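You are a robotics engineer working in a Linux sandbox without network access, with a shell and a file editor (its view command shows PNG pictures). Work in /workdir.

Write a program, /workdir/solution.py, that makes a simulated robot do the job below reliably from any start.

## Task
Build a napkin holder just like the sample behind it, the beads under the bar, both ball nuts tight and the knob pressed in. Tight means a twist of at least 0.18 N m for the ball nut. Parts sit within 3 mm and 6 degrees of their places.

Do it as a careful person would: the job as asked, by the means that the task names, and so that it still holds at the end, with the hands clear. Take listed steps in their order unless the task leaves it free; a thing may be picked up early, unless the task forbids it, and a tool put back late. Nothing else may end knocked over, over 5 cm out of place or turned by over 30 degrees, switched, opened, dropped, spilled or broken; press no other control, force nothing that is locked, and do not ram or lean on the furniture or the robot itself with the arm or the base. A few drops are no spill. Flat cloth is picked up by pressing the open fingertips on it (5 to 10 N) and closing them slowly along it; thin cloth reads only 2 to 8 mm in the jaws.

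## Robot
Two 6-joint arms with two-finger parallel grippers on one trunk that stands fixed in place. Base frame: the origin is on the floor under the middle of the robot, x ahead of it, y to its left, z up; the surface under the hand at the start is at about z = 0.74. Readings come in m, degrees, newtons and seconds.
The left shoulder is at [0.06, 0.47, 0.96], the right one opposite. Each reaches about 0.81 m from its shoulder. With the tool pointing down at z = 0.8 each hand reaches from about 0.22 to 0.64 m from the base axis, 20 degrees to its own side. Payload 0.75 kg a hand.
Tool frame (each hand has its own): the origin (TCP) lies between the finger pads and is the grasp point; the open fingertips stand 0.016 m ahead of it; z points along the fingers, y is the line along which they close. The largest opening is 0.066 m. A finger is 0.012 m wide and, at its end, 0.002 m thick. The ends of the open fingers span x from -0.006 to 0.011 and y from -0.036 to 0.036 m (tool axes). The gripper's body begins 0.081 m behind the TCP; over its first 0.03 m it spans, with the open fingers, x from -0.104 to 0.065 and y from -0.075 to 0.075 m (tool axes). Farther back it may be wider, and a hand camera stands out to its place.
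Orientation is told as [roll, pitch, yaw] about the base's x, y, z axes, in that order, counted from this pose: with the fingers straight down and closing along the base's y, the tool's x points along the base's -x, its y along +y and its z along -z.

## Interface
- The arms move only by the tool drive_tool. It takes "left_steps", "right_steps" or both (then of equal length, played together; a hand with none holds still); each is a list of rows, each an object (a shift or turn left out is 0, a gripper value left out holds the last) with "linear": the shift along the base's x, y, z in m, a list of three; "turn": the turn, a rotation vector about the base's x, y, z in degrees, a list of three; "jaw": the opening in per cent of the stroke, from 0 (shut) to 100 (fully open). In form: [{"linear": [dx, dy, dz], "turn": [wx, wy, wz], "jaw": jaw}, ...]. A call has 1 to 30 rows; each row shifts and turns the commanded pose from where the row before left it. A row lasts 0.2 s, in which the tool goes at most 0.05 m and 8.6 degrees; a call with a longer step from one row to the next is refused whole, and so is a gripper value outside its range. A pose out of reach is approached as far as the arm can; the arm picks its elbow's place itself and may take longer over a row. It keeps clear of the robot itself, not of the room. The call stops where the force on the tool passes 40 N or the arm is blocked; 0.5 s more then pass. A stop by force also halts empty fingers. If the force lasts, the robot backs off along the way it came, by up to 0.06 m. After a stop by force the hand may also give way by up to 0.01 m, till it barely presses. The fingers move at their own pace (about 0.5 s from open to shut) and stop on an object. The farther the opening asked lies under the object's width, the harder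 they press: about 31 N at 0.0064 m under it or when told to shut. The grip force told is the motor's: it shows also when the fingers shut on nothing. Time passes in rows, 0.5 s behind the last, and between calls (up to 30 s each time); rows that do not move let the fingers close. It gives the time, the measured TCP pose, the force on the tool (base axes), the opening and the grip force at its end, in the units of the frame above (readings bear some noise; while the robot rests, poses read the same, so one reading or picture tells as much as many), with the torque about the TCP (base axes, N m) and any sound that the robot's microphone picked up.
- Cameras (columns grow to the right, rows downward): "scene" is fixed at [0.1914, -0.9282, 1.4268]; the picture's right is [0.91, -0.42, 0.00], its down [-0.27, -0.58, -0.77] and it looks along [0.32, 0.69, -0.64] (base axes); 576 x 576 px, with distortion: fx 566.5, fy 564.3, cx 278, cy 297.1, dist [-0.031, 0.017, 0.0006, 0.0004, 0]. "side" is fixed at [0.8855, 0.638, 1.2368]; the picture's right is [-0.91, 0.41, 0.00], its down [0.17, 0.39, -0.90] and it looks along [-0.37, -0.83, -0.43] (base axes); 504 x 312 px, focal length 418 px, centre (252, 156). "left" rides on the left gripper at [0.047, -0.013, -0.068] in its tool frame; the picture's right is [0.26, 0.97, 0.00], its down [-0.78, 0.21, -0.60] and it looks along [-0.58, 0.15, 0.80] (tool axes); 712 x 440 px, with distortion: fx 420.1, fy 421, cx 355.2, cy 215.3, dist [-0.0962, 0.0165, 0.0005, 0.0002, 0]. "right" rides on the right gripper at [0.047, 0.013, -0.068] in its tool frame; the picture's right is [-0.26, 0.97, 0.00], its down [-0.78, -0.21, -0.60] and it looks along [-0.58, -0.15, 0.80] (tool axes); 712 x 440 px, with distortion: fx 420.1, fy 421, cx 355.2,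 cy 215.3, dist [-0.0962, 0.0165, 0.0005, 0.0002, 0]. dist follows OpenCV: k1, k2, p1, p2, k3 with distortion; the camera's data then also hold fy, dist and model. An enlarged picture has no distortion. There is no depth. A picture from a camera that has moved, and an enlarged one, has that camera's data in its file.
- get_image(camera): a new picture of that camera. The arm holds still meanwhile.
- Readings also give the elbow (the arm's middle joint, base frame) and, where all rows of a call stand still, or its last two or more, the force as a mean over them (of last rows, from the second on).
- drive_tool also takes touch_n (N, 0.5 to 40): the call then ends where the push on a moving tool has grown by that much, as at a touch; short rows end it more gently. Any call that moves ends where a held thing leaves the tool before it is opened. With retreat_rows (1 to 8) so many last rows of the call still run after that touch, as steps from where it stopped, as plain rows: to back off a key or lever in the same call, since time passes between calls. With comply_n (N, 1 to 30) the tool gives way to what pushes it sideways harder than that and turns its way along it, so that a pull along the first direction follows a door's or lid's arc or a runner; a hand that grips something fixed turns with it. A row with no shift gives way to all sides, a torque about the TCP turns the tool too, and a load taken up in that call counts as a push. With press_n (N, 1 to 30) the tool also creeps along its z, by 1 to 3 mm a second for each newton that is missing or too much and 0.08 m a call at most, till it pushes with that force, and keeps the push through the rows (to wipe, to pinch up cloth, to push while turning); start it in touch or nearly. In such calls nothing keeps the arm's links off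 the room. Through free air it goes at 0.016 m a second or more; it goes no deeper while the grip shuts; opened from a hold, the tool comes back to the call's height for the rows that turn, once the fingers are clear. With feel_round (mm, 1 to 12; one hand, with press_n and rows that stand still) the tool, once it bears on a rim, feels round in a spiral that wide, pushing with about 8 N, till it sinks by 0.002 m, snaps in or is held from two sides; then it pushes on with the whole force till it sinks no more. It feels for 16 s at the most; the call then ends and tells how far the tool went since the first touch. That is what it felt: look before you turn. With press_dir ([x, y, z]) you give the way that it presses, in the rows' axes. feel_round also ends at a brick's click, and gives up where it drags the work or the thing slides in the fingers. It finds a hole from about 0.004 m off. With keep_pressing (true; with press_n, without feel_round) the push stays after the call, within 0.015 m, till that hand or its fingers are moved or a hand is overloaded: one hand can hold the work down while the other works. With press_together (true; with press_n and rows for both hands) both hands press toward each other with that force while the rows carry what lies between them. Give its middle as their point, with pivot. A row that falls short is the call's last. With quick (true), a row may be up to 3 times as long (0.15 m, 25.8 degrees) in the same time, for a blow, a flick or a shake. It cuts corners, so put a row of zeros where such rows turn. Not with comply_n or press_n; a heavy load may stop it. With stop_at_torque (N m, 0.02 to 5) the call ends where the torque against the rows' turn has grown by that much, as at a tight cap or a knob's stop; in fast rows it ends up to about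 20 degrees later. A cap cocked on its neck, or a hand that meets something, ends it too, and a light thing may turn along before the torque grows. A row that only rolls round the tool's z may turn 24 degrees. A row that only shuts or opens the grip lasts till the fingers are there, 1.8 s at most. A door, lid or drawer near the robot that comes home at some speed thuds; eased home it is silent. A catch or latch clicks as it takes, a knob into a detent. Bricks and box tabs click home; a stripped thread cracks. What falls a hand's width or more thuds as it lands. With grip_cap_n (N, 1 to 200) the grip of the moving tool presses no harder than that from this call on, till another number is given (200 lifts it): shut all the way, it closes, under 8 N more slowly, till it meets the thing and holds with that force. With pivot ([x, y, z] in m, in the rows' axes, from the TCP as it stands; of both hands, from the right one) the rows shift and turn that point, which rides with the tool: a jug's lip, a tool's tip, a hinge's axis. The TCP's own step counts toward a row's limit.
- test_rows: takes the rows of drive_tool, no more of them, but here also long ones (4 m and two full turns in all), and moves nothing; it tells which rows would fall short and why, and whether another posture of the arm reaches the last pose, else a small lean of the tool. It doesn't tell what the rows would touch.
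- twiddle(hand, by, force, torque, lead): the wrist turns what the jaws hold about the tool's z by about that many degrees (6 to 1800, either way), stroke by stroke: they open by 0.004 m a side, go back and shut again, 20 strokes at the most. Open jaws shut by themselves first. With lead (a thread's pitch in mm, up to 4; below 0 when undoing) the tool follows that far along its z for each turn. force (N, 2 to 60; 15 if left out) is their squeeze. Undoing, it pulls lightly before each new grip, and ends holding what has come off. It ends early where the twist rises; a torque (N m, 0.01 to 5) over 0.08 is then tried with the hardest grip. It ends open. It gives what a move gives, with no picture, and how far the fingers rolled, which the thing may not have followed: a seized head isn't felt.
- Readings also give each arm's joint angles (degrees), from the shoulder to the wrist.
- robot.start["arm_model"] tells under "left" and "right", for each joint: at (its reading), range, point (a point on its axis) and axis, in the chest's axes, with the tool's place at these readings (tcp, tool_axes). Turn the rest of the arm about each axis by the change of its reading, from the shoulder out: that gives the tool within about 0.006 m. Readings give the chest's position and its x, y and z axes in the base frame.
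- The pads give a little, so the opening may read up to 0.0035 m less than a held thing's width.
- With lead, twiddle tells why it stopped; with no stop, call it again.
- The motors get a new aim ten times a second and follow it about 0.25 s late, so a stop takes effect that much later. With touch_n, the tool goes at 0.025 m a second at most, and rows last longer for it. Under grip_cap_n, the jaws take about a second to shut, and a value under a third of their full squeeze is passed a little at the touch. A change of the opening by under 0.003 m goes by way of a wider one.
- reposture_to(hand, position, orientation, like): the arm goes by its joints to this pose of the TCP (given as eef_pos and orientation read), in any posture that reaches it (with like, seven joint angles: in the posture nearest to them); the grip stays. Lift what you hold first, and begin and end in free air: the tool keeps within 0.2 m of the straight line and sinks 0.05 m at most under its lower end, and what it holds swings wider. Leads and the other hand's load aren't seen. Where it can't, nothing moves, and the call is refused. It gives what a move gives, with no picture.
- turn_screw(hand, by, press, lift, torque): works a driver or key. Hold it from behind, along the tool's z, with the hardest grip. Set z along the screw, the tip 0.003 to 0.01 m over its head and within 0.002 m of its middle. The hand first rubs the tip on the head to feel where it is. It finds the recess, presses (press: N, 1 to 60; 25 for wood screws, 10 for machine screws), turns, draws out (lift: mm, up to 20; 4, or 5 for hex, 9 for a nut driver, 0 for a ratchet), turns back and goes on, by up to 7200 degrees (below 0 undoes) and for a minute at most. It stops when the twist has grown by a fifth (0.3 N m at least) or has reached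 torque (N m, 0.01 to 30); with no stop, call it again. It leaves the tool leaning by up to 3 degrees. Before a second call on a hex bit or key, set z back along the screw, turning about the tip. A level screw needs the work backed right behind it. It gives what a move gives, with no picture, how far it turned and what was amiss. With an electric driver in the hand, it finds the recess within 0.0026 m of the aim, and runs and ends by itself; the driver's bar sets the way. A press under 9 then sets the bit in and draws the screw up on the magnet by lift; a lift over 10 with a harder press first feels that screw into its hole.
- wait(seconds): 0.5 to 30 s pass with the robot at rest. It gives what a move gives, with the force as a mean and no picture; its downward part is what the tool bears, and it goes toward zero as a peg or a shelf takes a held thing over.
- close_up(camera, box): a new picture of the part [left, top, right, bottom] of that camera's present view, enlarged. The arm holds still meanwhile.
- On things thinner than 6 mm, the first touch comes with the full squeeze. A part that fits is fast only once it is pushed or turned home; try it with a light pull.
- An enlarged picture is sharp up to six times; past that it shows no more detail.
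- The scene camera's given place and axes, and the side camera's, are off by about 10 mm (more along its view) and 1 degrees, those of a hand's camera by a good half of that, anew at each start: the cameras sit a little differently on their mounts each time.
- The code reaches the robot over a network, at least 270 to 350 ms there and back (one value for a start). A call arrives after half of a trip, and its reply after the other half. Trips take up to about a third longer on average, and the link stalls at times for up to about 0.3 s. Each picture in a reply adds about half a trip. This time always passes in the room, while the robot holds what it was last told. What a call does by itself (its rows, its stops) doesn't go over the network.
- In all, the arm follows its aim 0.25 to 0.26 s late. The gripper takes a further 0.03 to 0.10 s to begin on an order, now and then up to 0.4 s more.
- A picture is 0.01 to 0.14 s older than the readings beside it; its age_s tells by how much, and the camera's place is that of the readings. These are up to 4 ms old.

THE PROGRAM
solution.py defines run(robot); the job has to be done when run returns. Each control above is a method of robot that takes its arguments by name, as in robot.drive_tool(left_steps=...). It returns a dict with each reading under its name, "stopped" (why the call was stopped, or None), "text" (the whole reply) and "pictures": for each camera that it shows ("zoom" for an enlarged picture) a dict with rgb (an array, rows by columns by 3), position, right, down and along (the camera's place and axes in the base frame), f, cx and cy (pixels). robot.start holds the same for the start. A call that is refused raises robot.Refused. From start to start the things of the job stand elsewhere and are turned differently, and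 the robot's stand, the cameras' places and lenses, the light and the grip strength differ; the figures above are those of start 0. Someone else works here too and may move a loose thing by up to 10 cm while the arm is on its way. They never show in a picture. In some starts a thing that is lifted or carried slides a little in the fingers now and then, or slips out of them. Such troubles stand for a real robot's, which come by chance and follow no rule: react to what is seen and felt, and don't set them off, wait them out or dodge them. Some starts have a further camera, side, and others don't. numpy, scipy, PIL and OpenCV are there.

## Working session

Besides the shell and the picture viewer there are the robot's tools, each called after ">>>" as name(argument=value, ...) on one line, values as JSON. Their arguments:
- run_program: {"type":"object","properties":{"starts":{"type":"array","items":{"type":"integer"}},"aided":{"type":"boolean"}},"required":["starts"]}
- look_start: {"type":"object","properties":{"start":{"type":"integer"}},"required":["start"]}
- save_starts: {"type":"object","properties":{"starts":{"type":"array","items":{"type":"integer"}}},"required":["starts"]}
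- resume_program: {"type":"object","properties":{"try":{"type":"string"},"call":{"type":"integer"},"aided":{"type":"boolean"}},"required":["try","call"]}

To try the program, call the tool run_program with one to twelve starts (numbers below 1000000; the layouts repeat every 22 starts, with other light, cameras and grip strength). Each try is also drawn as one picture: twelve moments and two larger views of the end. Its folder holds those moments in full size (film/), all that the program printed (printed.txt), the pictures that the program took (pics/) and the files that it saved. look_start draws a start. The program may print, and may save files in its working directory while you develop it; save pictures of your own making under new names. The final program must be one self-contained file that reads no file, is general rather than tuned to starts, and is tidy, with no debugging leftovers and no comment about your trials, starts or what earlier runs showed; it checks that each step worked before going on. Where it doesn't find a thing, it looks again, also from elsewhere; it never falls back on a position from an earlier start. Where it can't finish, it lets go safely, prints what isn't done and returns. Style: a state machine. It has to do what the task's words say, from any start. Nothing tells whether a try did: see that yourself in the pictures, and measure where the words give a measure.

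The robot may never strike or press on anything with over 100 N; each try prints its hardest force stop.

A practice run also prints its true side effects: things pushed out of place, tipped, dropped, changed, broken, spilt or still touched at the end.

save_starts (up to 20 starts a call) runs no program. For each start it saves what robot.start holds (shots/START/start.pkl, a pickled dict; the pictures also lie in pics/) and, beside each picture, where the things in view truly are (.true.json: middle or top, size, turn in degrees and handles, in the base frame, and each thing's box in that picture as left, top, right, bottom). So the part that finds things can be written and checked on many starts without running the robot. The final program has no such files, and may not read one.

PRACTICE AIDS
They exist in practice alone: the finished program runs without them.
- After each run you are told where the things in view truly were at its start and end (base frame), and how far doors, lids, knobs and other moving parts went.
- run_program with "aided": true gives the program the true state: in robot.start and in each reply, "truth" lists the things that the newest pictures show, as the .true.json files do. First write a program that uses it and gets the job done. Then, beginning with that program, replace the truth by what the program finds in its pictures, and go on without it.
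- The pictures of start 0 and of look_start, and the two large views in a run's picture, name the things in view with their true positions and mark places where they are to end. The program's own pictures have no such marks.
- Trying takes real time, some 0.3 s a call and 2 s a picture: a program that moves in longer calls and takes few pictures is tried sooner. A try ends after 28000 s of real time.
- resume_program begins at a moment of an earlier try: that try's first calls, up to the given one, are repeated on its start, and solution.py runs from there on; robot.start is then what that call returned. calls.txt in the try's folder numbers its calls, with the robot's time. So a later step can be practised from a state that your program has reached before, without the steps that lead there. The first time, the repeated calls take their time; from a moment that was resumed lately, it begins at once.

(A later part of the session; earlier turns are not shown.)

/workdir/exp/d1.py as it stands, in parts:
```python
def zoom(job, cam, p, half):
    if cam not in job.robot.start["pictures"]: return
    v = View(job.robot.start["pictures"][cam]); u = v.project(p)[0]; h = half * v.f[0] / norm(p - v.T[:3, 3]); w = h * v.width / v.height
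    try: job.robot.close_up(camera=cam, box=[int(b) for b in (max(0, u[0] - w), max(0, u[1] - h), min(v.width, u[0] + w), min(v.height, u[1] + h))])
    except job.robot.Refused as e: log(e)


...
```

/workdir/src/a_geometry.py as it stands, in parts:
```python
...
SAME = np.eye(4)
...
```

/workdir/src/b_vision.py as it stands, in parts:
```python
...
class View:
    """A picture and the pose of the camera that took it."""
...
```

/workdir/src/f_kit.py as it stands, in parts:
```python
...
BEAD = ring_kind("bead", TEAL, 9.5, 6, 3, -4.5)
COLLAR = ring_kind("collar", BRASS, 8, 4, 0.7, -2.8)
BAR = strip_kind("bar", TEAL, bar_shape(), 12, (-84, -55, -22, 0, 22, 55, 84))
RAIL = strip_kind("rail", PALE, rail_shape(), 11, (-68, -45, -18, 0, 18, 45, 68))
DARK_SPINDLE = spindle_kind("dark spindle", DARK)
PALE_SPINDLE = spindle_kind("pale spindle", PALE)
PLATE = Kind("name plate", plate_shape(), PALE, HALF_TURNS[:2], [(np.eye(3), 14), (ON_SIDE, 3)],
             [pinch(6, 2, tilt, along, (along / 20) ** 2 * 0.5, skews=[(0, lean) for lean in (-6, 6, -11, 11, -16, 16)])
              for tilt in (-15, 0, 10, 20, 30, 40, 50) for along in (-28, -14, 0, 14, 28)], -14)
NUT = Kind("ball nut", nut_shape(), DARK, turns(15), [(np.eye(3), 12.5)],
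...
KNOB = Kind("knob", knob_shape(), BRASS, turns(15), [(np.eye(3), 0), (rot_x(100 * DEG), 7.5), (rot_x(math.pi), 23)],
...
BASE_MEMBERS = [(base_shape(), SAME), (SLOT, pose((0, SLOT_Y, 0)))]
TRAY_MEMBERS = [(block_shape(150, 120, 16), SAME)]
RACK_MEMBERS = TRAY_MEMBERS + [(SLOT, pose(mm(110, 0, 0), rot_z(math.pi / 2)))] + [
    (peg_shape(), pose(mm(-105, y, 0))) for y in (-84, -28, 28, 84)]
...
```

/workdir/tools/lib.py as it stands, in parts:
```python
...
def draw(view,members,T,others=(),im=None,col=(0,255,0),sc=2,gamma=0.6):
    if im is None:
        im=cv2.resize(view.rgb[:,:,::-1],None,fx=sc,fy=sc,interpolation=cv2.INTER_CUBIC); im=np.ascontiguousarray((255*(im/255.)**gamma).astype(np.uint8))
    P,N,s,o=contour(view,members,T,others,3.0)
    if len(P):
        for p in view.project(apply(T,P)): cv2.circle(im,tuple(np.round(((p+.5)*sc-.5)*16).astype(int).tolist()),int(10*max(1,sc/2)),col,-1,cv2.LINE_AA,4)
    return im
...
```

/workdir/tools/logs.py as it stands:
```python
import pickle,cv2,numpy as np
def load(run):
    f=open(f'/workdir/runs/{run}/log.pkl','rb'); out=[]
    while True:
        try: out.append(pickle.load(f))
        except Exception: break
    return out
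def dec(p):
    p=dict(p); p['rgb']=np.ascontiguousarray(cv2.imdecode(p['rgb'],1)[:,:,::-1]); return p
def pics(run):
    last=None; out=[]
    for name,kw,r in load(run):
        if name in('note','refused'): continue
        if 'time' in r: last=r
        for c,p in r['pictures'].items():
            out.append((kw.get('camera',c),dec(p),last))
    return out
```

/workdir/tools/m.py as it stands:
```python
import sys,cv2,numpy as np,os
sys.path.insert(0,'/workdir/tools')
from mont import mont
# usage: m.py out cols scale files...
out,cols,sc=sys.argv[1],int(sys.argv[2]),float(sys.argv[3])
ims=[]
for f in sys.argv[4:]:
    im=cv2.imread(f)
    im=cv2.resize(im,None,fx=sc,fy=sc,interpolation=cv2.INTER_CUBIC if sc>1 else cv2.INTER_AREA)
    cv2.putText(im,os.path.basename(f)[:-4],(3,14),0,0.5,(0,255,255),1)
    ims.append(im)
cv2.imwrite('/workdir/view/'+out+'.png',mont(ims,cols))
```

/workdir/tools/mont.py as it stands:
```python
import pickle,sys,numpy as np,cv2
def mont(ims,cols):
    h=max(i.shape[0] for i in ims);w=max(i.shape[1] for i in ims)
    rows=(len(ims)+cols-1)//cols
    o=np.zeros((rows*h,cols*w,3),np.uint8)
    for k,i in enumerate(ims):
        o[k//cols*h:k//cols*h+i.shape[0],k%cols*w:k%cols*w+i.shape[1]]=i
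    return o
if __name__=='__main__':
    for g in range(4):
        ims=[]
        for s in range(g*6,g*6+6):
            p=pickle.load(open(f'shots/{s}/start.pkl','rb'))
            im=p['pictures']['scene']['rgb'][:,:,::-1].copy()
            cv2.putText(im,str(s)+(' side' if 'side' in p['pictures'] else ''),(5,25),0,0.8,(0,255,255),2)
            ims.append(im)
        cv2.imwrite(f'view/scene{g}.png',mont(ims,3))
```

```bash
cd /workdir; python3 tools/m.py out 4 0.6 runs/015_start28/pics/{092,097,106,113,119,126,134,174}_zoom.png; cp view/out.png view/o1.png; cat > tools/t_o.py <<'E'
# t_o.py run call [call ...]: hand pictures at these calls with the believed things drawn in
from lib import *
run=sys.argv[1]; calls=list(map(int,sys.argv[2:])); L=load(run); n=0; ims=[]; cur=None
KIND={k.name:k for k in (BEAD,COLLAR,BAR,RAIL,DARK_SPINDLE,PALE_SPINDLE,PLATE,NUT,KNOB)}
MEM={'base':BASE_MEMBERS,'rack':RACK_MEMBERS,'tray':TRAY_MEMBERS}
for name,kw,r in L:
    if name not in('note','refused','start'):
        n+=1; cur=None
        if n in calls and r.get('pictures'):
            v=View(dec(list(r['pictures'].values())[0])); cur=[v,np.ascontiguousarray((255*(v.rgb[:,:,::-1]/255.)**.65).astype(np.uint8))]; ims.append(cur[1]); cv2.putText(cur[1],str(n),(3,14),0,.5,(0,255,255),1)
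    elif name=='note' and cur and not os.environ.get('RAW'):
        v,im=cur
        if kw=='view':
            v.T=r[1]
            for nm,T in r[4]:
                if nm in MEM: draw(v,MEM[nm],T,im=im,sc=1,col=(0,200,0))
        if kw=='part': draw(v,[(KIND[r[0]].shape,SAME)],r[1],im=im,sc=1,col=(0,0,255))
cv2.imwrite('/workdir/view/out.png',mont(ims,2))
E
cd tools; python3 t_o.py 015_start18 33 64 143 162
```

```text
(no output)
```

View /workdir/view/o1.png

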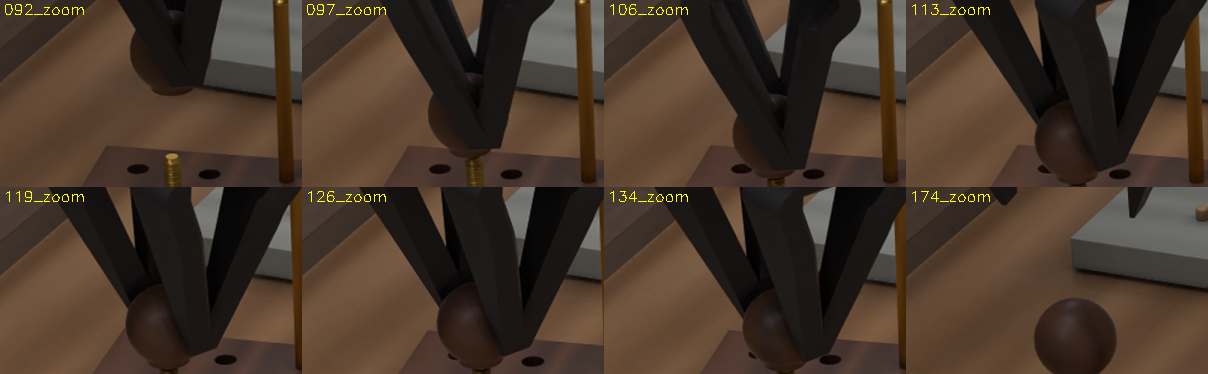

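View /workdir/view/out.png

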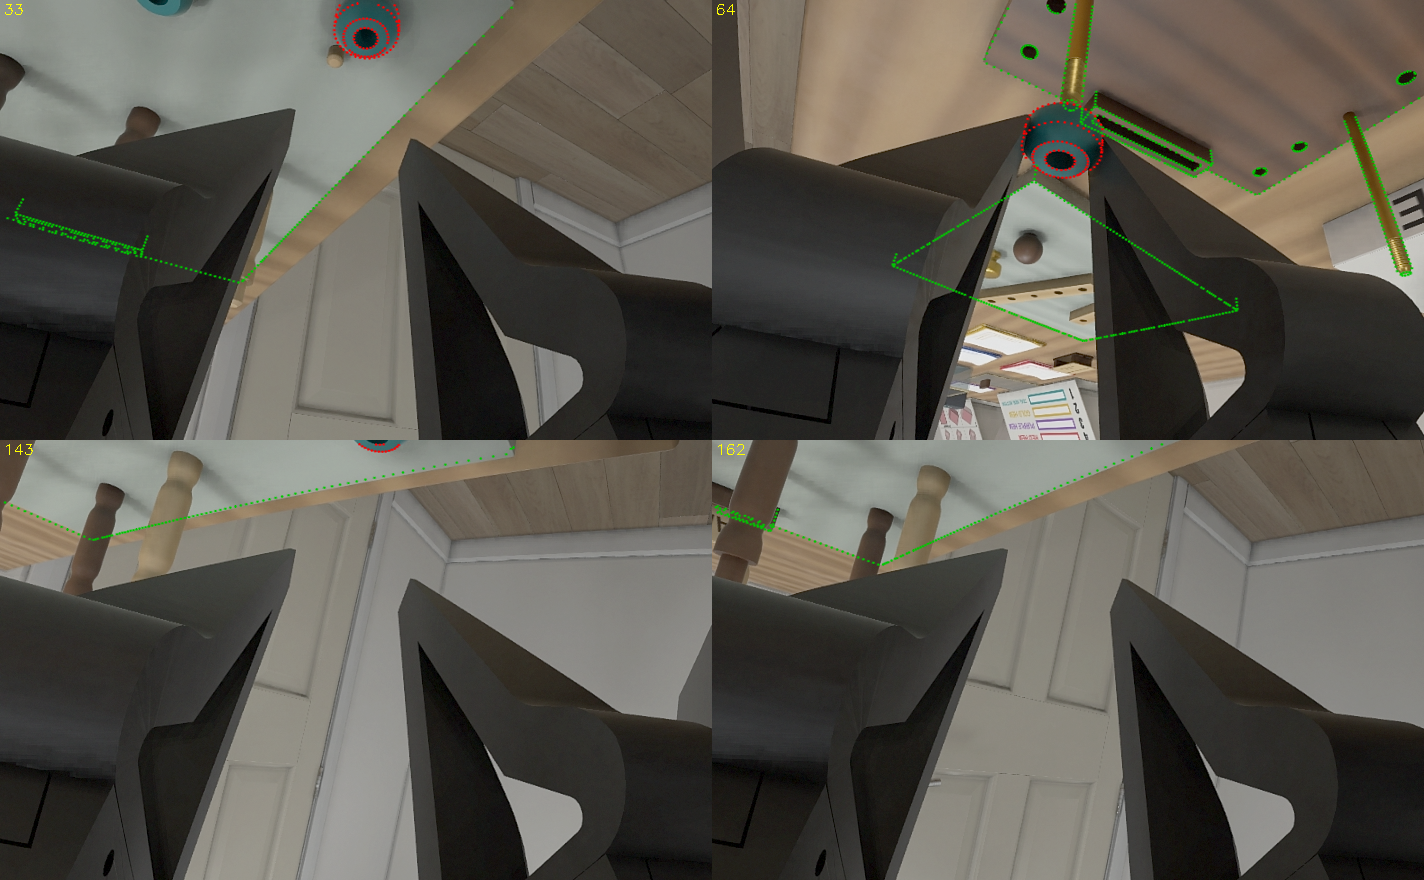

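```bash
cd /workdir; wc -l src/*.py; cat tools/build.sh; cat src/e_arm.py
```

```text
   169 src/a_geometry.py
   482 src/b_vision.py
   121 src/c_shapes.py
    73 src/d_calibration.py
   119 src/dev_log.py
   207 src/e_arm.py
   152 src/f_kit.py
   173 src/g_world.py
   108 src/h_finding.py
   191 src/i_eyes.py
   247 src/j_planner.py
   292 src/k_hands.py
   154 src/l_job.py
  2488 total
#!/bin/bash
# build.sh [dev file]: without an argument, the final program
cd /workdir
if [ -z "$1" ]; then cat src/[a-z]_*.py > solution.py; else cat src/[a-z]_*.py src/dev_log.py "$@" > solution.py; fi
python3 -c "import ast;ast.parse(open('/workdir/solution.py').read())"


# ---------------------------------------------------------------- arms

DEAD_BAND = vec(0.27, 0.65, 0.6, 0.1, 0.2, 0.3) * DEG       # how far a joint's command must lead before it follows
RUN_UP = vec(0.9, 1.9, 2.0, 0.5, 0.9, 1.6) * DEG           # a swing of the command that surely crosses that band
GIVE = vec(0, 0.13, 0.2, 0.7, 0.6, 0) * DEG                # how far a joint sags for each N m
EASY_LOW = vec(-100, -60, 32, -115, 15, -167) * DEG
EASY_HIGH = vec(100, 63, 160, 115, 118, 167) * DEG
STROKE = 0.066


class Trouble(Exception):
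    """Something is not as it should be; the job has to get its bearings again."""


class Arm:
    """One arm with its gripper and camera. Poses are true ones; joint angles are as the motors read them."""

    def __init__(self, robot, belief, hand):
        self.robot, self.belief, self.hand = robot, belief, hand
        start = robot.start
        self.kinematics = Kinematics(start["arm_model"][hand], start["chest position"])
        self.shoulder = self.kinematics.shoulder
        self.told_mount = inv(tool_reading(start, hand)) @ camera_pose(start["pictures"][hand])
        self.names = [hand + " offsets", hand + " stand", hand + " mount"]
        belief.reset(self.names[0], np.zeros(6), vec(1.2, 0.7, 0.7, 2.5, 2.5, 2.5) * DEG)
        belief.reset(self.names[1], np.zeros(6), np.r_[0.008, 0.005, 0.003, vec(0.4, 0.4, 0.01) * DEG])
        belief.reset(self.names[2], np.zeros(6), np.r_[0.005, 0.005, 0.007, vec(0.5, 0.5, 0.5) * DEG])
        self.held = None
        self.read(start)
        self.aim = self.q - self.sag(self.q)
        self.planned = self.q
        self.axis = -UP      # the commanded direction of the fingers

    # what the readings mean

    def read(self, reply):
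        told = self.kinematics.from_reading(reply[self.hand + "_joint angles"])
        self.q = self.agreed(told, tool_reading(reply, self.hand), 0.4)
        self.width = reply[self.hand + "_gripper_width"]
        self.squeeze = reply[self.hand + "_finger_force"]
        self.force = np.array(reply[self.hand + "_force"], float)
        self.moment = np.array(reply[self.hand + "_moment"], float)

    def agreed(self, q, told_pose, share):
        """Joint angles between q and those of a told pose of the tool."""
        J = self.kinematics.jacobian(q) * vec(1, 1, 1, 0.25, 0.25, 0.25)[:, None]
        miss = difference(told_pose, self.kinematics.forward(q)) * vec(1, 1, 1, 0.25, 0.25, 0.25)
        return q + share * np.linalg.solve(J.T @ J + 1e-4 * np.eye(6), J.T @ miss)

    def sag(self, q):
        T, points, axes = self.kinematics.chain(q)
        torque = np.zeros(6)
        for centre, mass, last in (((points[1] + points[2]) / 2, 0.8, 2), ((points[2] + points[3]) / 2, 0.9, 3),
                                   (0.6 * points[3] + 0.4 * T[:3, 3], 0.9, 6)):
            arm = centre - points[:last]
            torque[:last] += 9.8 * mass * (arm[:, 0] * axes[:last, 1] - arm[:, 1] * axes[:last, 0])
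        return GIVE * torque

    def stand(self, error):
        R = rot(error[3:])
        return pose(self.shoulder + error[:3] - R @ self.shoulder, R)

    def tool_at(self, q):
        return self.stand(self.belief[self.names[1]]) @ self.kinematics.forward(q + self.belief[self.names[0]])

    def camera_function(self, q):
        return lambda offsets, stand, mount: (self.stand(stand) @ self.kinematics.forward(q + offsets)
                                              @ nudged(self.told_mount, mount))

    @property
    def T(self):
        return self.tool_at(self.q)

    @property
    def mount(self):
        return nudged(self.told_mount, self.belief[self.names[2]])

    def solve(self, T):
        """The joint readings that put the tool at T, a pose or a stack of them."""
        return self.kinematics.inverse(inv(self.stand(self.belief[self.names[1]])) @ T) - self.belief[self.names[0]]

    def joints_for(self, T, slack=0.0):
        """The joint readings for a pose, or None if it is out of easy reach."""
        q = self.solve(T)
        return q if (q > EASY_LOW - slack).all() and (q < EASY_HIGH + slack).all() else None

    def strain(self, T):
        """How awkward each pose of a stack is; infinite out of easy reach."""
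        q = self.solve(T)
        room = np.nan_to_num(np.minimum(q - EASY_LOW, EASY_HIGH - q), nan=-1.0)
        cost = (np.maximum(1 - room / (18 * DEG), 0) ** 2).sum(-1) + np.nan_to_num(0.2 * q[..., 3] ** 2 + 0.03 * q[..., 5] ** 2)
        return np.where((room > 0).all(-1), cost, np.inf)

    # motion

    def play(self, rows, jaw=None, rest=0, **options):
        """Drive these rows, then stand still for rest rows; a held part that is gone is struck from the world."""
        rows = rows + [{} for _ in range(rest if rows else max(rest, 1))]
        if jaw is not None:
            rows[0] = {**rows[0], "jaw": float(np.clip(jaw / STROKE * 100, 0, 100))}
        for first in range(0, len(rows), 30):
            reply = self.robot.drive_tool(**{self.hand + "_steps": rows[first:first + 30]}, **options)
            self.read(reply)
            log_reply(self, reply)  #dbg
            if reply["stopped"]:
                self.lose_aim()
                break
        part = self.held
        if part and self.width < part.grasp.width - 0.0045:
            part.move(None)
            raise Trouble(f"the {part.kind.name} slipped out of the fingers")
        return reply

    def send(self, steps, jaw=None, rest=0, **options):
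        """Nudge the commanded pose by these steps, a row or more for each."""
        rows, command = [], self.kinematics.forward(self.aim)
        for step in steps:
            pieces = math.ceil(max(norm(step[:3]) / 0.049, norm(step[3:]) / (8.5 * DEG), 1e-6))
            rows += [{"linear": (step[:3] / pieces).tolist(), "turn": (step[3:] / pieces / DEG).tolist()}] * pieces
            command, self.axis = nudged(command, step), rot(step[3:]) @ self.axis
        aim = self.kinematics.inverse(command)
        self.aim = self.aim if np.isnan(aim).any() else aim
        return self.play(rows, jaw, rest, **options)

    def lose_aim(self):
        """After the robot has changed its command by itself, tell it from how hard the tool is pushed."""
        self.planned = self.q
        self.aim = self.q - self.sag(self.q) - GIVE * 1.4 * (self.kinematics.jacobian(self.q)[:3].T @ self.force)
        self.axis = self.kinematics.forward(self.aim)[:3, 2]

    def roll(self, angle, rate, **options):
        """Turn the last joint alone by the angle, at most by rate in each row."""
        count = math.ceil(abs(angle) / rate)
        self.aim, self.planned = (q + vec(0, 0, 0, 0, 0, angle) for q in (self.aim, self.planned))
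        return self.play([{"turn": (self.axis * angle / count / DEG).tolist()}] * count, **options)

    def bear(self, force, **options):
        """Move the command so that the tool, if it is blocked, presses down the harder by that force, and not sideways."""
        change = GIVE * (self.kinematics.jacobian(self.q)[:3].T @ (-UP * force))
        commands = [self.kinematics.forward(self.aim + change * share) for share in np.linspace(0, 1, 2 + int(abs(force) / 8))]
        return self.send([difference(b, a) for a, b in zip(commands, commands[1:])], **options)

    def drive(self, path, jaw=None, rest=0, run_up=None, **options):
        """Follow a joint path through free air, the command leading by the joints' sag and friction.

        With run_up, each joint comes to its last angle from the side that those signs give."""
        q = self.planned
        lag = np.clip(self.aim - q + self.sag(q), -DEAD_BAND, DEAD_BAND)
        aims = [self.aim]
        for target in path:
            lag = np.clip(lag + 12 * np.where(np.abs(target - q) > 0.02 * DEG, target - q, 0), -DEAD_BAND, DEAD_BAND)
            q = target
            aims.append(q - self.sag(q) + lag)
        if run_up is not None:
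            lag = run_up * DEAD_BAND
            aims[-1:] = [q - self.sag(q) + lag - run_up * RUN_UP * share for share in (1, 1, 0.6, 0.25, 0)]
        commands = [self.kinematics.forward(aim) for aim in aims]
        reply = self.send([difference(b, a) for a, b in zip(commands, commands[1:])], jaw, rest, **options)
        if reply["stopped"]:
            raise Trouble(reply["stopped"])
        self.planned, self.aim = self.q, self.q - self.sag(self.q) + lag

    def slide(self, shifts, jaw=None, rest=0, **options):
        """Shift the command without turning it, which the arm follows the most exactly."""
        true = self.kinematics.jacobian(self.q + self.belief[self.names[0]])
        told = self.kinematics.jacobian(self.q)
        rates = rot(self.belief[self.names[1]][3:]) @ (true @ np.linalg.inv(told))[:3, :3]
        steps = [np.r_[np.linalg.solve(rates, shift), 0, 0, 0] for shift in shifts]
        planned = self.kinematics.inverse(nudged(self.kinematics.forward(self.planned), sum(steps, np.zeros(6))))
        self.planned = self.planned if np.isnan(planned).any() else planned
        return self.send(steps, jaw, rest, **options)

    def straight(self, start, end, step=0.02):
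        """The joint path of a straight move, or None where it leaves the arm's reach."""
        d = difference(end, start)
        n = math.ceil(max(norm(d[:3]) / step, norm(d[3:]) / (7 * DEG), 1e-6))
        path = [self.joints_for(nudged(start, d * (i + 1) / n), 4 * DEG) for i in range(n)]
        return None if any(q is None for q in path) else path

    def swing(self, start, end, step=0.04):
        """The joint path of a move by the joints, eased at its end."""
        samples = [self.kinematics.forward(start + (end - start) * s) for s in np.linspace(0, 1, 7)]
        rates = np.array([difference(a, b) for a, b in zip(samples, samples[1:])]) * 6
        n = math.ceil(max(np.linalg.norm(rates[:, :3], axis=1).max() / step,
                          np.linalg.norm(rates[:, 3:], axis=1).max() / (7.6 * DEG), np.abs(end - start).max() / (12 * DEG), 1e-6))
        shares = np.r_[np.arange(1, n) / n, 1 - 0.3 / n, 1] if n > 1 else [1.0]
        return [start + (end - start) * s for s in shares]

    def sides(self, q, direction):
        """The way in which each joint turns as the tool goes on in that direction."""
        rates = np.linalg.solve(self.kinematics.jacobian(q), np.r_[direction, 0, 0, 0])
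        return np.where(rates > -0.3, 1.0, -1.0)

    def settle(self, point, place, direction=-UP, within=0.0006, tries=3):
        """Bring that point of the tool so near the place, ready to go on in the direction; tells how near it got."""
        side = unit(np.cross(UP, place - self.shoulder))
        for attempt in range(tries + 1):
            miss = place - apply(self.T, point)
            error = norm(miss - 0.75 * direction * (miss @ direction))
            if error < within or attempt == tries:
                return error
            share = 1.0 if error > 0.001 else 0.75
            self.slide([miss * share - 0.015 * direction - 0.007 * side, np.zeros(3), 0.007 * side + 0.003 * direction]
                       + [0.004 * direction] * 3, rest=1)
            self.planned = self.q
```

```bash
cd /workdir; cat src/f_kit.py src/g_world.py
```

```text
# ---------------------------------------------------------------- kinds of parts

TEAL = (-2.5, -3.0, -0.6), (1.5, -0.22, 0.4)        # bounds on the hues of View.hues
BRASS = (-1.8, 0.05, 0.52), (1.5, 0.8, 3.0), (0.5, -0.05, 0.28), (2.0, 0.25, 3.0)
PALE = (-0.7, 0.08, 0.1), (1.2, 0.42, 0.58)
DARK = (-3.0, 0.06, -0.1), (-0.2, 0.55, 0.4)
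WALNUT = (-1.5, 0.1, -0.1), (0.05, 0.5, 0.3)
GREY_GREEN = (-0.4, -0.16, -0.15), (1.0, 0.1, 0.24)

TIP = mm(3.1, 0, 16)                                # the middle of the fingertips' ends, in the tool's axes
ON_SIDE = rot_x(math.pi / 2)
HALF_TURNS = [np.eye(3), rot_z(math.pi), rot_x(math.pi), rot_y(math.pi)]


def turns(step, over=360):
    return [rot_z(a * DEG) for a in range(0, over, step)]


class Grasp:
    """A way to pinch a part: the tool's pose T in the part's axes, the width there, and the gap left beside it when open.

    With a fitting grasp the part can be put in its place. A skewed one turns into its plain one as the fingers shut."""

    def __init__(self, T, width, cost=0.0, fitting=True, gap=4 * MM, plain=None):
        self.T, self.width, self.cost, self.fitting, self.gap, self.plain = T, width, cost, fitting, gap, plain or self


def pinch(width, floor, tilt, along=0, cost=0.0, fitting=True, frame=np.eye(3), skews=()):
    """Grasps that close along the frame's y, tilted along its x, with the fingers' lowest corner at the height floor."""
    t = tilt * DEG
    T = pose(mm(along + 3.5 * math.sin(t), 0, floor + 5 * abs(math.sin(t))), tool_axes(0, t)) @ pose(-TIP)
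    plain = Grasp(pose(R=frame) @ T, width * MM, cost + ((tilt - 6) / 35) ** 2, fitting)
    grasps, middle = [plain], pose(mm(along, 0, floor + 4))
    for yaw, lean in skews:
        skewed = shifted(middle @ pose(R=rot_z(yaw * DEG) @ rot_x(lean * DEG)) @ inv(middle) @ T, mm(0, 0, 0.1 * abs(lean)))
        grasps.append(Grasp(pose(R=frame) @ skewed, plain.width, abs(yaw) / 10 + abs(lean) / 5, fitting,
                            (4 + 0.1 * abs(yaw) + 0.08 * abs(lean)) * MM, plain))
    return grasps


class Kind:
    """What is known of a sort of part: its looks, the turns that leave it the same, how it can lie and be held."""

    def __init__(self, name, shape, tint, alike, rests, grasps, bottom, stands=True):
        self.name, self.shape, self.tint, self.grasps, self.stands = name, shape, tint, sum(grasps, []), stands
        self.alike = np.array([pose(R=R) for R in alike])
        self.rests = [pose(mm(0, 0, height), R) for R, height in rests]
        self.bottom = mm(0, 0, bottom)
        corners = np.vstack(shape.solids)
        self.low, self.high = corners.min(0), corners.max(0)
        self.length = float((self.high - self.low).max())
        self.round = len(alike) > 4
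        steps = [np.linspace(a, b, math.ceil((b - a) / 0.014) + 1) for a, b in zip(self.low, self.high)]
        self.bulk = np.array(list(itertools.product(*steps)))

    def resting(self, rests):
        """These rests, turned about the vertical in steps so fine that one of them matches."""
        step = 3 if self.length > 0.1 else 6 if self.length > 0.05 else 15
        poses = []
        for rest in rests:
            over = step if self.round and abs(rest[2, 2]) > 0.99 else 360 if len(self.alike) == 24 else 180
            poses += [pose(R=R) @ rest for R in turns(step, over)]
        return poses


def ring_kind(name, tint, radius, half_height, chamfer, floor):
    grasps = [pinch(2 * radius, floor + raised, tilt, cost=0.5 * raised)
              for tilt in (-45, -30, -15, 0, 8, 16, 24, 32, 45, 60) for raised in (0, 1.5)]
    grasps += [pinch(2 * radius, floor + raised, tilt, fitting=False) for tilt in (-90, -75, 75, 90) for raised in (0, 2)]
    grasps += [pinch(2 * half_height, -2, tilt, along, 1.0, False, ON_SIDE) for tilt in (0, 20) for along in (-3, 0, 3)]
    return Kind(name, ring_shape(radius, half_height, chamfer), tint, [R @ F for R in turns(15) for F in HALF_TURNS[::2]],
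                [(np.eye(3), half_height), (ON_SIDE, radius)], grasps, -half_height)


def strip_kind(name, tint, shape, half_width, places):
    skews = sorted({(yaw * k, lean * j) for yaw, lean in ((12, 0), (24, 0), (0, 8), (0, 15), (15, 8), (24, 15))
                    for k in (-1, 1) for j in (-1, 1)})
    grasps = [pinch(2 * half_width, -4.5, tilt, along, (along / 25) ** 2 * 0.5, abs(along) <= 22, skews=skews * (tilt > 10))
              for tilt in (-15, 0, 10, 20, 30, 38) for along in places]
    grasps += [pinch(2 * half_width, -1.5, tilt, along, 1.5 + (along / 25) ** 2 * 0.5, abs(along) <= 22)
               for tilt in (0, 15) for along in places]
    grasps += [pinch(12, 2, tilt, along, (along / 25) ** 2 * 0.5, False, ON_SIDE) for tilt in (0, 15, 30) for along in places]
    return Kind(name, shape, tint, HALF_TURNS, [(np.eye(3), 6), (ON_SIDE, half_width)], grasps, -6)


def spindle_kind(name, tint):
    grasps = [pinch(8, 31.2, tilt, cost=0.0 if -9 < tilt < 19 else 2.0) for tilt in (-55, -40, -8, 0, 6, 12, 18, 28, 40, 55)]
    return Kind(name, spindle_shape(), tint, [R @ F for R in turns(15) for F in HALF_TURNS[::2]], [(ON_SIDE, 6.5)],
                grasps, -40.5, stands=False)


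BEAD = ring_kind("bead", TEAL, 9.5, 6, 3, -4.5)
COLLAR = ring_kind("collar", BRASS, 8, 4, 0.7, -2.8)
BAR = strip_kind("bar", TEAL, bar_shape(), 12, (-84, -55, -22, 0, 22, 55, 84))
RAIL = strip_kind("rail", PALE, rail_shape(), 11, (-68, -45, -18, 0, 18, 45, 68))
DARK_SPINDLE = spindle_kind("dark spindle", DARK)
PALE_SPINDLE = spindle_kind("pale spindle", PALE)
PLATE = Kind("name plate", plate_shape(), PALE, HALF_TURNS[:2], [(np.eye(3), 14), (ON_SIDE, 3)],
             [pinch(6, 2, tilt, along, (along / 20) ** 2 * 0.5, skews=[(0, lean) for lean in (-6, 6, -11, 11, -16, 16)])
              for tilt in (-15, 0, 10, 20, 30, 40, 50) for along in (-28, -14, 0, 14, 28)], -14)
NUT = Kind("ball nut", nut_shape(), DARK, turns(15), [(np.eye(3), 12.5)],
           [pinch(25, -7, 0, along=-3.1)] + [pinch(25, -7, tilt, fitting=False) for tilt in (-15, 12, 24, 35)], -12.5)
KNOB = Kind("knob", knob_shape(), BRASS, turns(15), [(np.eye(3), 0), (rot_x(100 * DEG), 7.5), (rot_x(math.pi), 23)],
            [pinch(22, 12, tilt) for tilt in (-50, -35, -15, 0, 8, 16, 24, 35, 50)], -8, stands=False)
SPINDLES = (DARK_SPINDLE, PALE_SPINDLE)


# ---------------------------------------------------------------- the holder


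class Seat:
    """A place for a part in a fixture. Going down, the part first meets something at the first of the heights entries."""

    def __init__(self, kind, local, entries, push):
        self.kind, self.local, self.entries, self.push = kind, local, mm(*entries), push
        self.fixture, self.part, self.done, self.failures = None, None, False, 0

    @property
    def T(self):
        return self.fixture.T @ self.local


def holder_seats(spindle_kinds):
    """The holder's seats in the order of work; the spindles' kinds are listed hole by hole."""
    def on_rods(kind, height, entries, push, R=None):
        return [Seat(kind, pose((x, 0, height * MM), R), entries, push) for x in (-ROD_X, ROD_X)]
    holes = [(x, y, 30 * MM) for x in (-ROD_X, ROD_X) for y in HOLES_Y]
    return [on_rods(BEAD, 6, [93], 0),
            [Seat(BAR, pose(mm(0, 0, 18)), [81], 0)],
            [Seat(kind, pose(hole), [10.5], 26) for kind, hole in zip(spindle_kinds, holes)],
            [Seat(PLATE, pose((0, SLOT_Y, 17.8 * MM)), [8], 20)],
            on_rods(RAIL, 66, [33, 10.5], 30, rot_z(math.pi / 2)),
            on_rods(COLLAR, 76, [21], 0),
            on_rods(NUT, 92.5, [13], 0),
            [Seat(KNOB, pose(mm(0, 0, 24)), [8], 28)]]


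def rack_seats():
    sockets = [Seat(PALE_SPINDLE, pose(mm(x, y, 30)), [10.5], 0) for x in (-30, 40) for y in (-84, -28, 28, 84)]
    return sockets + [Seat(PLATE, pose(mm(110, 0, 17.8), rot_z(math.pi / 2)), [8], 0)]


SLOT = slot_shape()
BASE_MEMBERS = [(base_shape(), SAME), (SLOT, pose((0, SLOT_Y, 0)))]
TRAY_MEMBERS = [(block_shape(150, 120, 16), SAME)]
RACK_MEMBERS = TRAY_MEMBERS + [(SLOT, pose(mm(110, 0, 0), rot_z(math.pi / 2)))] + [
    (peg_shape(), pose(mm(-105, y, 0))) for y in (-84, -28, 28, 84)]
ON_PLINTH = pose(mm(0, 0, 18), rot_z(-35 * DEG))
SAMPLE_MEMBERS = [(block_shape(123, 128, 40), SAME)] + [(shape, ON_PLINTH @ M) for shape, M in BASE_MEMBERS + [
    (seat.kind.shape, seat.local) for group in holder_seats(SPINDLES * 4) for seat in group]]


# ---------------------------------------------------------------- what stands on the table

AREA = vec(0.12, -0.86, TABLE_Z), vec(1.12, 0.62, TRAY_Z)


class Fixture:
    """A thing that stands flat on the table; its place is part of the belief. Its origin is the middle of its top."""

    def __init__(self, name, belief, members, level, tint, loose):
        self.name, self.belief, self.members, self.level, self.tint, self.loose = name, belief, members, level, tint, loose

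    @property
    def found(self):
        return self.name in self.belief.slots

    @property
    def T(self):
        return level_pose(self.belief[self.name], self.level)

    @property
    def corners(self):
        return apply(self.T, self.members[0][0].solids[0][[1, 3, 7, 5]])


class Part:
    """A part that lies loose, sits in a seat, or is held; unseen, it has no pose."""

    def __init__(self, kind):
        self.kind, self.members = kind, [(kind.shape, SAME)]
        self.local, self.seat, self.arm = None, None, None
        self.grasp, self.failed = None, []      # how it is held, and the arms and grasps with which something went wrong

    def move(self, T, seat=None, arm=None):
        if self.seat:
            self.seat.part, self.seat.done = None, False
        if self.arm:
            self.arm.held = None
        self.seat, self.arm = seat, arm
        self.local = inv(seat.fixture.T) @ T if seat else inv(arm.T) @ T if arm else T
        if seat:
            seat.part = self
        if arm:
            arm.held = self

    @property
    def T(self):
        return self.seat.fixture.T @ self.local if self.seat else self.arm.T @ self.local if self.arm else self.local

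    @property
    def done(self):
        return bool(self.seat and self.seat.done)


def nearest_rest(kind, T):
    """The way of lying that is nearest to the pose, and the direction in the part that would then point up."""
    options = [(rest, up) for rest in kind.rests for up in kind.alike[:, :3, :3] @ rest[2, :3]]
    return max(options, key=lambda option: option[1] @ T[2, :3])


class Relief:
    """The height of things over the table, in mm on a grid of 1 mm."""

    def __init__(self, things, ground=None):
        size = np.round((AREA[1] - AREA[0])[:2] / MM).astype(int)
        self.heights = {0: ground.heights[0].copy() if ground else np.zeros(size, np.uint8)}
        for thing in things:
            for shape, M in thing.members:
                self.add(shape, thing.T @ M)

    def add(self, shape, T):
        grid = self.heights[0]
        for corners, planes in zip(shape.solids, shape.planes()):
            cells = (apply(T, corners) - AREA[0])[:, :2] / MM
            low, high = np.clip([np.floor(cells.min(0)), np.ceil(cells.max(0))], 0, grid.shape).astype(int)
            x, y = (AREA[0][i] + (np.arange(low[i], high[i]) + 0.5) * MM - T[i, 3] for i in (0, 1))
            top, bottom = np.full((len(x), len(y)), 1.0), np.full((len(x), len(y)), -1.0)
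            for (nx, ny, nz), offset in zip(planes[:, :3] @ T[:3, :3].T, planes[:, 3]):
                z = -(nx * x[:, None] + ny * y[None, :] + offset) / (nz if abs(nz) > 1e-6 else 1e-6)
                top, bottom = (top, np.maximum(bottom, z)) if nz < -1e-6 else (np.minimum(top, z), bottom)
            height = np.where(top > bottom, np.clip(np.round((top + T[2, 3] - TABLE_Z) / MM), 0, 255), 0)
            window = grid[low[0]:high[0], low[1]:high[1]]
            np.maximum(window, height.astype(np.uint8), out=window)

    def grown(self, margin):
        if margin not in self.heights:
            step = min(margin, 2 - margin % 2)
            kernel = cv2.getStructuringElement(cv2.MORPH_RECT if margin % 8 in (1, 6) else cv2.MORPH_ELLIPSE, (2 * step + 1,) * 2)
            self.heights[margin] = cv2.dilate(self.grown(margin - step), kernel)
        return self.heights[margin]

    def cells(self, points):
        size = self.heights[0].shape
        x, y = (np.clip(((points[..., i] - AREA[0][i]) * 1000).astype(np.int32), 0, size[i] - 1) for i in (0, 1))
        return x * size[1] + y

    def top(self, points, margin=0):
        """The highest level within margin mm of each point."""
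        return TABLE_Z + self.grown(margin).take(self.cells(points)) * MM

    def rooms(self, points, *margins):
        """For each margin, how far the lowest of each set of points is above what stands within so many mm of it."""
        cells, heights = self.cells(points), ((points[..., 2] - TABLE_Z) / MM).astype(np.float32)
        return [(heights - self.grown(margin).take(cells)).min(-1) * MM for margin in margins]

    def lay(self, kind, T):
        """The pose in which a part comes to rest if lowered from T; a long one may lean on an edge."""
        rest, up = nearest_rest(kind, T)
        level = pose(T[:3, 3], turn_between(T[:3, :3] @ up, UP) @ T[:3, :3])
        if kind.length < 0.08:
            ring = np.array([T[:3, 3] + 5 * MM * heading(a) for a in range(7)])
            return shifted(level, UP * (np.median(self.top(ring)) + rest[2, 3] - T[2, 3]))
        steps = [np.linspace(a + 0.0005, b - 0.0005, math.ceil((b - a) / 0.003)) for a, b in zip(kind.low, kind.high)]
        steps[np.abs(up).argmax()] = [0.0]
        sole, laid = np.array(list(itertools.product(*steps))) - up * rest[2, 3], level
        for _ in range(2):
            points = apply(laid, sole)
            plane = linprog((0, 0, 1), -np.c_[points[:, :2] - points[:, :2].mean(0), np.ones(len(points))], -self.top(points),
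                            bounds=[(-1, 1), (-1, 1), (0, 2)]).x
            normal = unit(vec(-plane[0], -plane[1], 1))
            laid = pose((T[0, 3], T[1, 3], plane[2] + rest[2, 3] * normal[2]), turn_between(UP, normal) @ level[:3, :3])
        return laid


class World:
    """The fixtures, the parts and their seats."""

    def __init__(self, belief):
        self.base = Fixture("base", belief, BASE_MEMBERS, BASE_Z, WALNUT, vec(0.4 * MM, 0.4 * MM, 0.2 * DEG))
        still = vec(0.1 * MM, 0.1 * MM, 0.03 * DEG)
        self.rack = Fixture("rack", belief, RACK_MEMBERS, TRAY_Z, GREY_GREEN, still)
        self.tray = Fixture("tray", belief, TRAY_MEMBERS, TRAY_Z, GREY_GREEN, still)
        self.sample = Fixture("sample", belief, SAMPLE_MEMBERS, PLINTH_Z, TEAL, still)
        self.fixtures = [self.base, self.rack, self.tray, self.sample]
        self.stores = rack_seats()
        for seat in self.stores:
            seat.fixture = self.rack
        self.stages, self.parts, self.outline = [], [], None

    def lay_out(self, spindle_kinds):
        self.stages = holder_seats(spindle_kinds)
        for seat in self.seats:
            seat.fixture = self.base
        self.parts = [Part(seat.kind) for seat in self.seats]
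        self.outline = ConvexHull(np.vstack([fixture.corners for fixture in self.fixtures])[:, :2]).equations

    @property
    def seats(self):
        return [seat for stage in self.stages for seat in stage]

    def things(self, *without):
        """All that stands on the table at a known place."""
        known = [fixture for fixture in self.fixtures if fixture.found]
        known += [part for part in self.parts if part.local is not None and not part.arm]
        return [thing for thing in known if thing not in without]

    def screens(self, view, T, size, *without):
        """The shapes that may hide, from the view, some of what is within size of T."""
        eye = view.T[:3, 3]
        sight, distance = unit(T[:3, 3] - eye), norm(T[:3, 3] - eye)
        found = []
        for thing in self.things(*without) + [part for part in self.parts if part.arm and part not in without]:
            for shape, M in thing.members:
                M = thing.T @ M
                offset = M[:3, 3] - eye
                if norm(np.cross(offset, sight)) < shape.radius() + size * min(1.0, (offset @ sight + shape.radius()) / distance):
                    found.append((shape, M, 0.0015 if isinstance(thing, Part) else -0.001))
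        return found

    def beyond(self, points):
        """How far points lie outside the outline of the fixtures, within which there surely is table."""
        return (points[..., :2] @ self.outline[:, :2].T + self.outline[:, 2]).max(-1)
```

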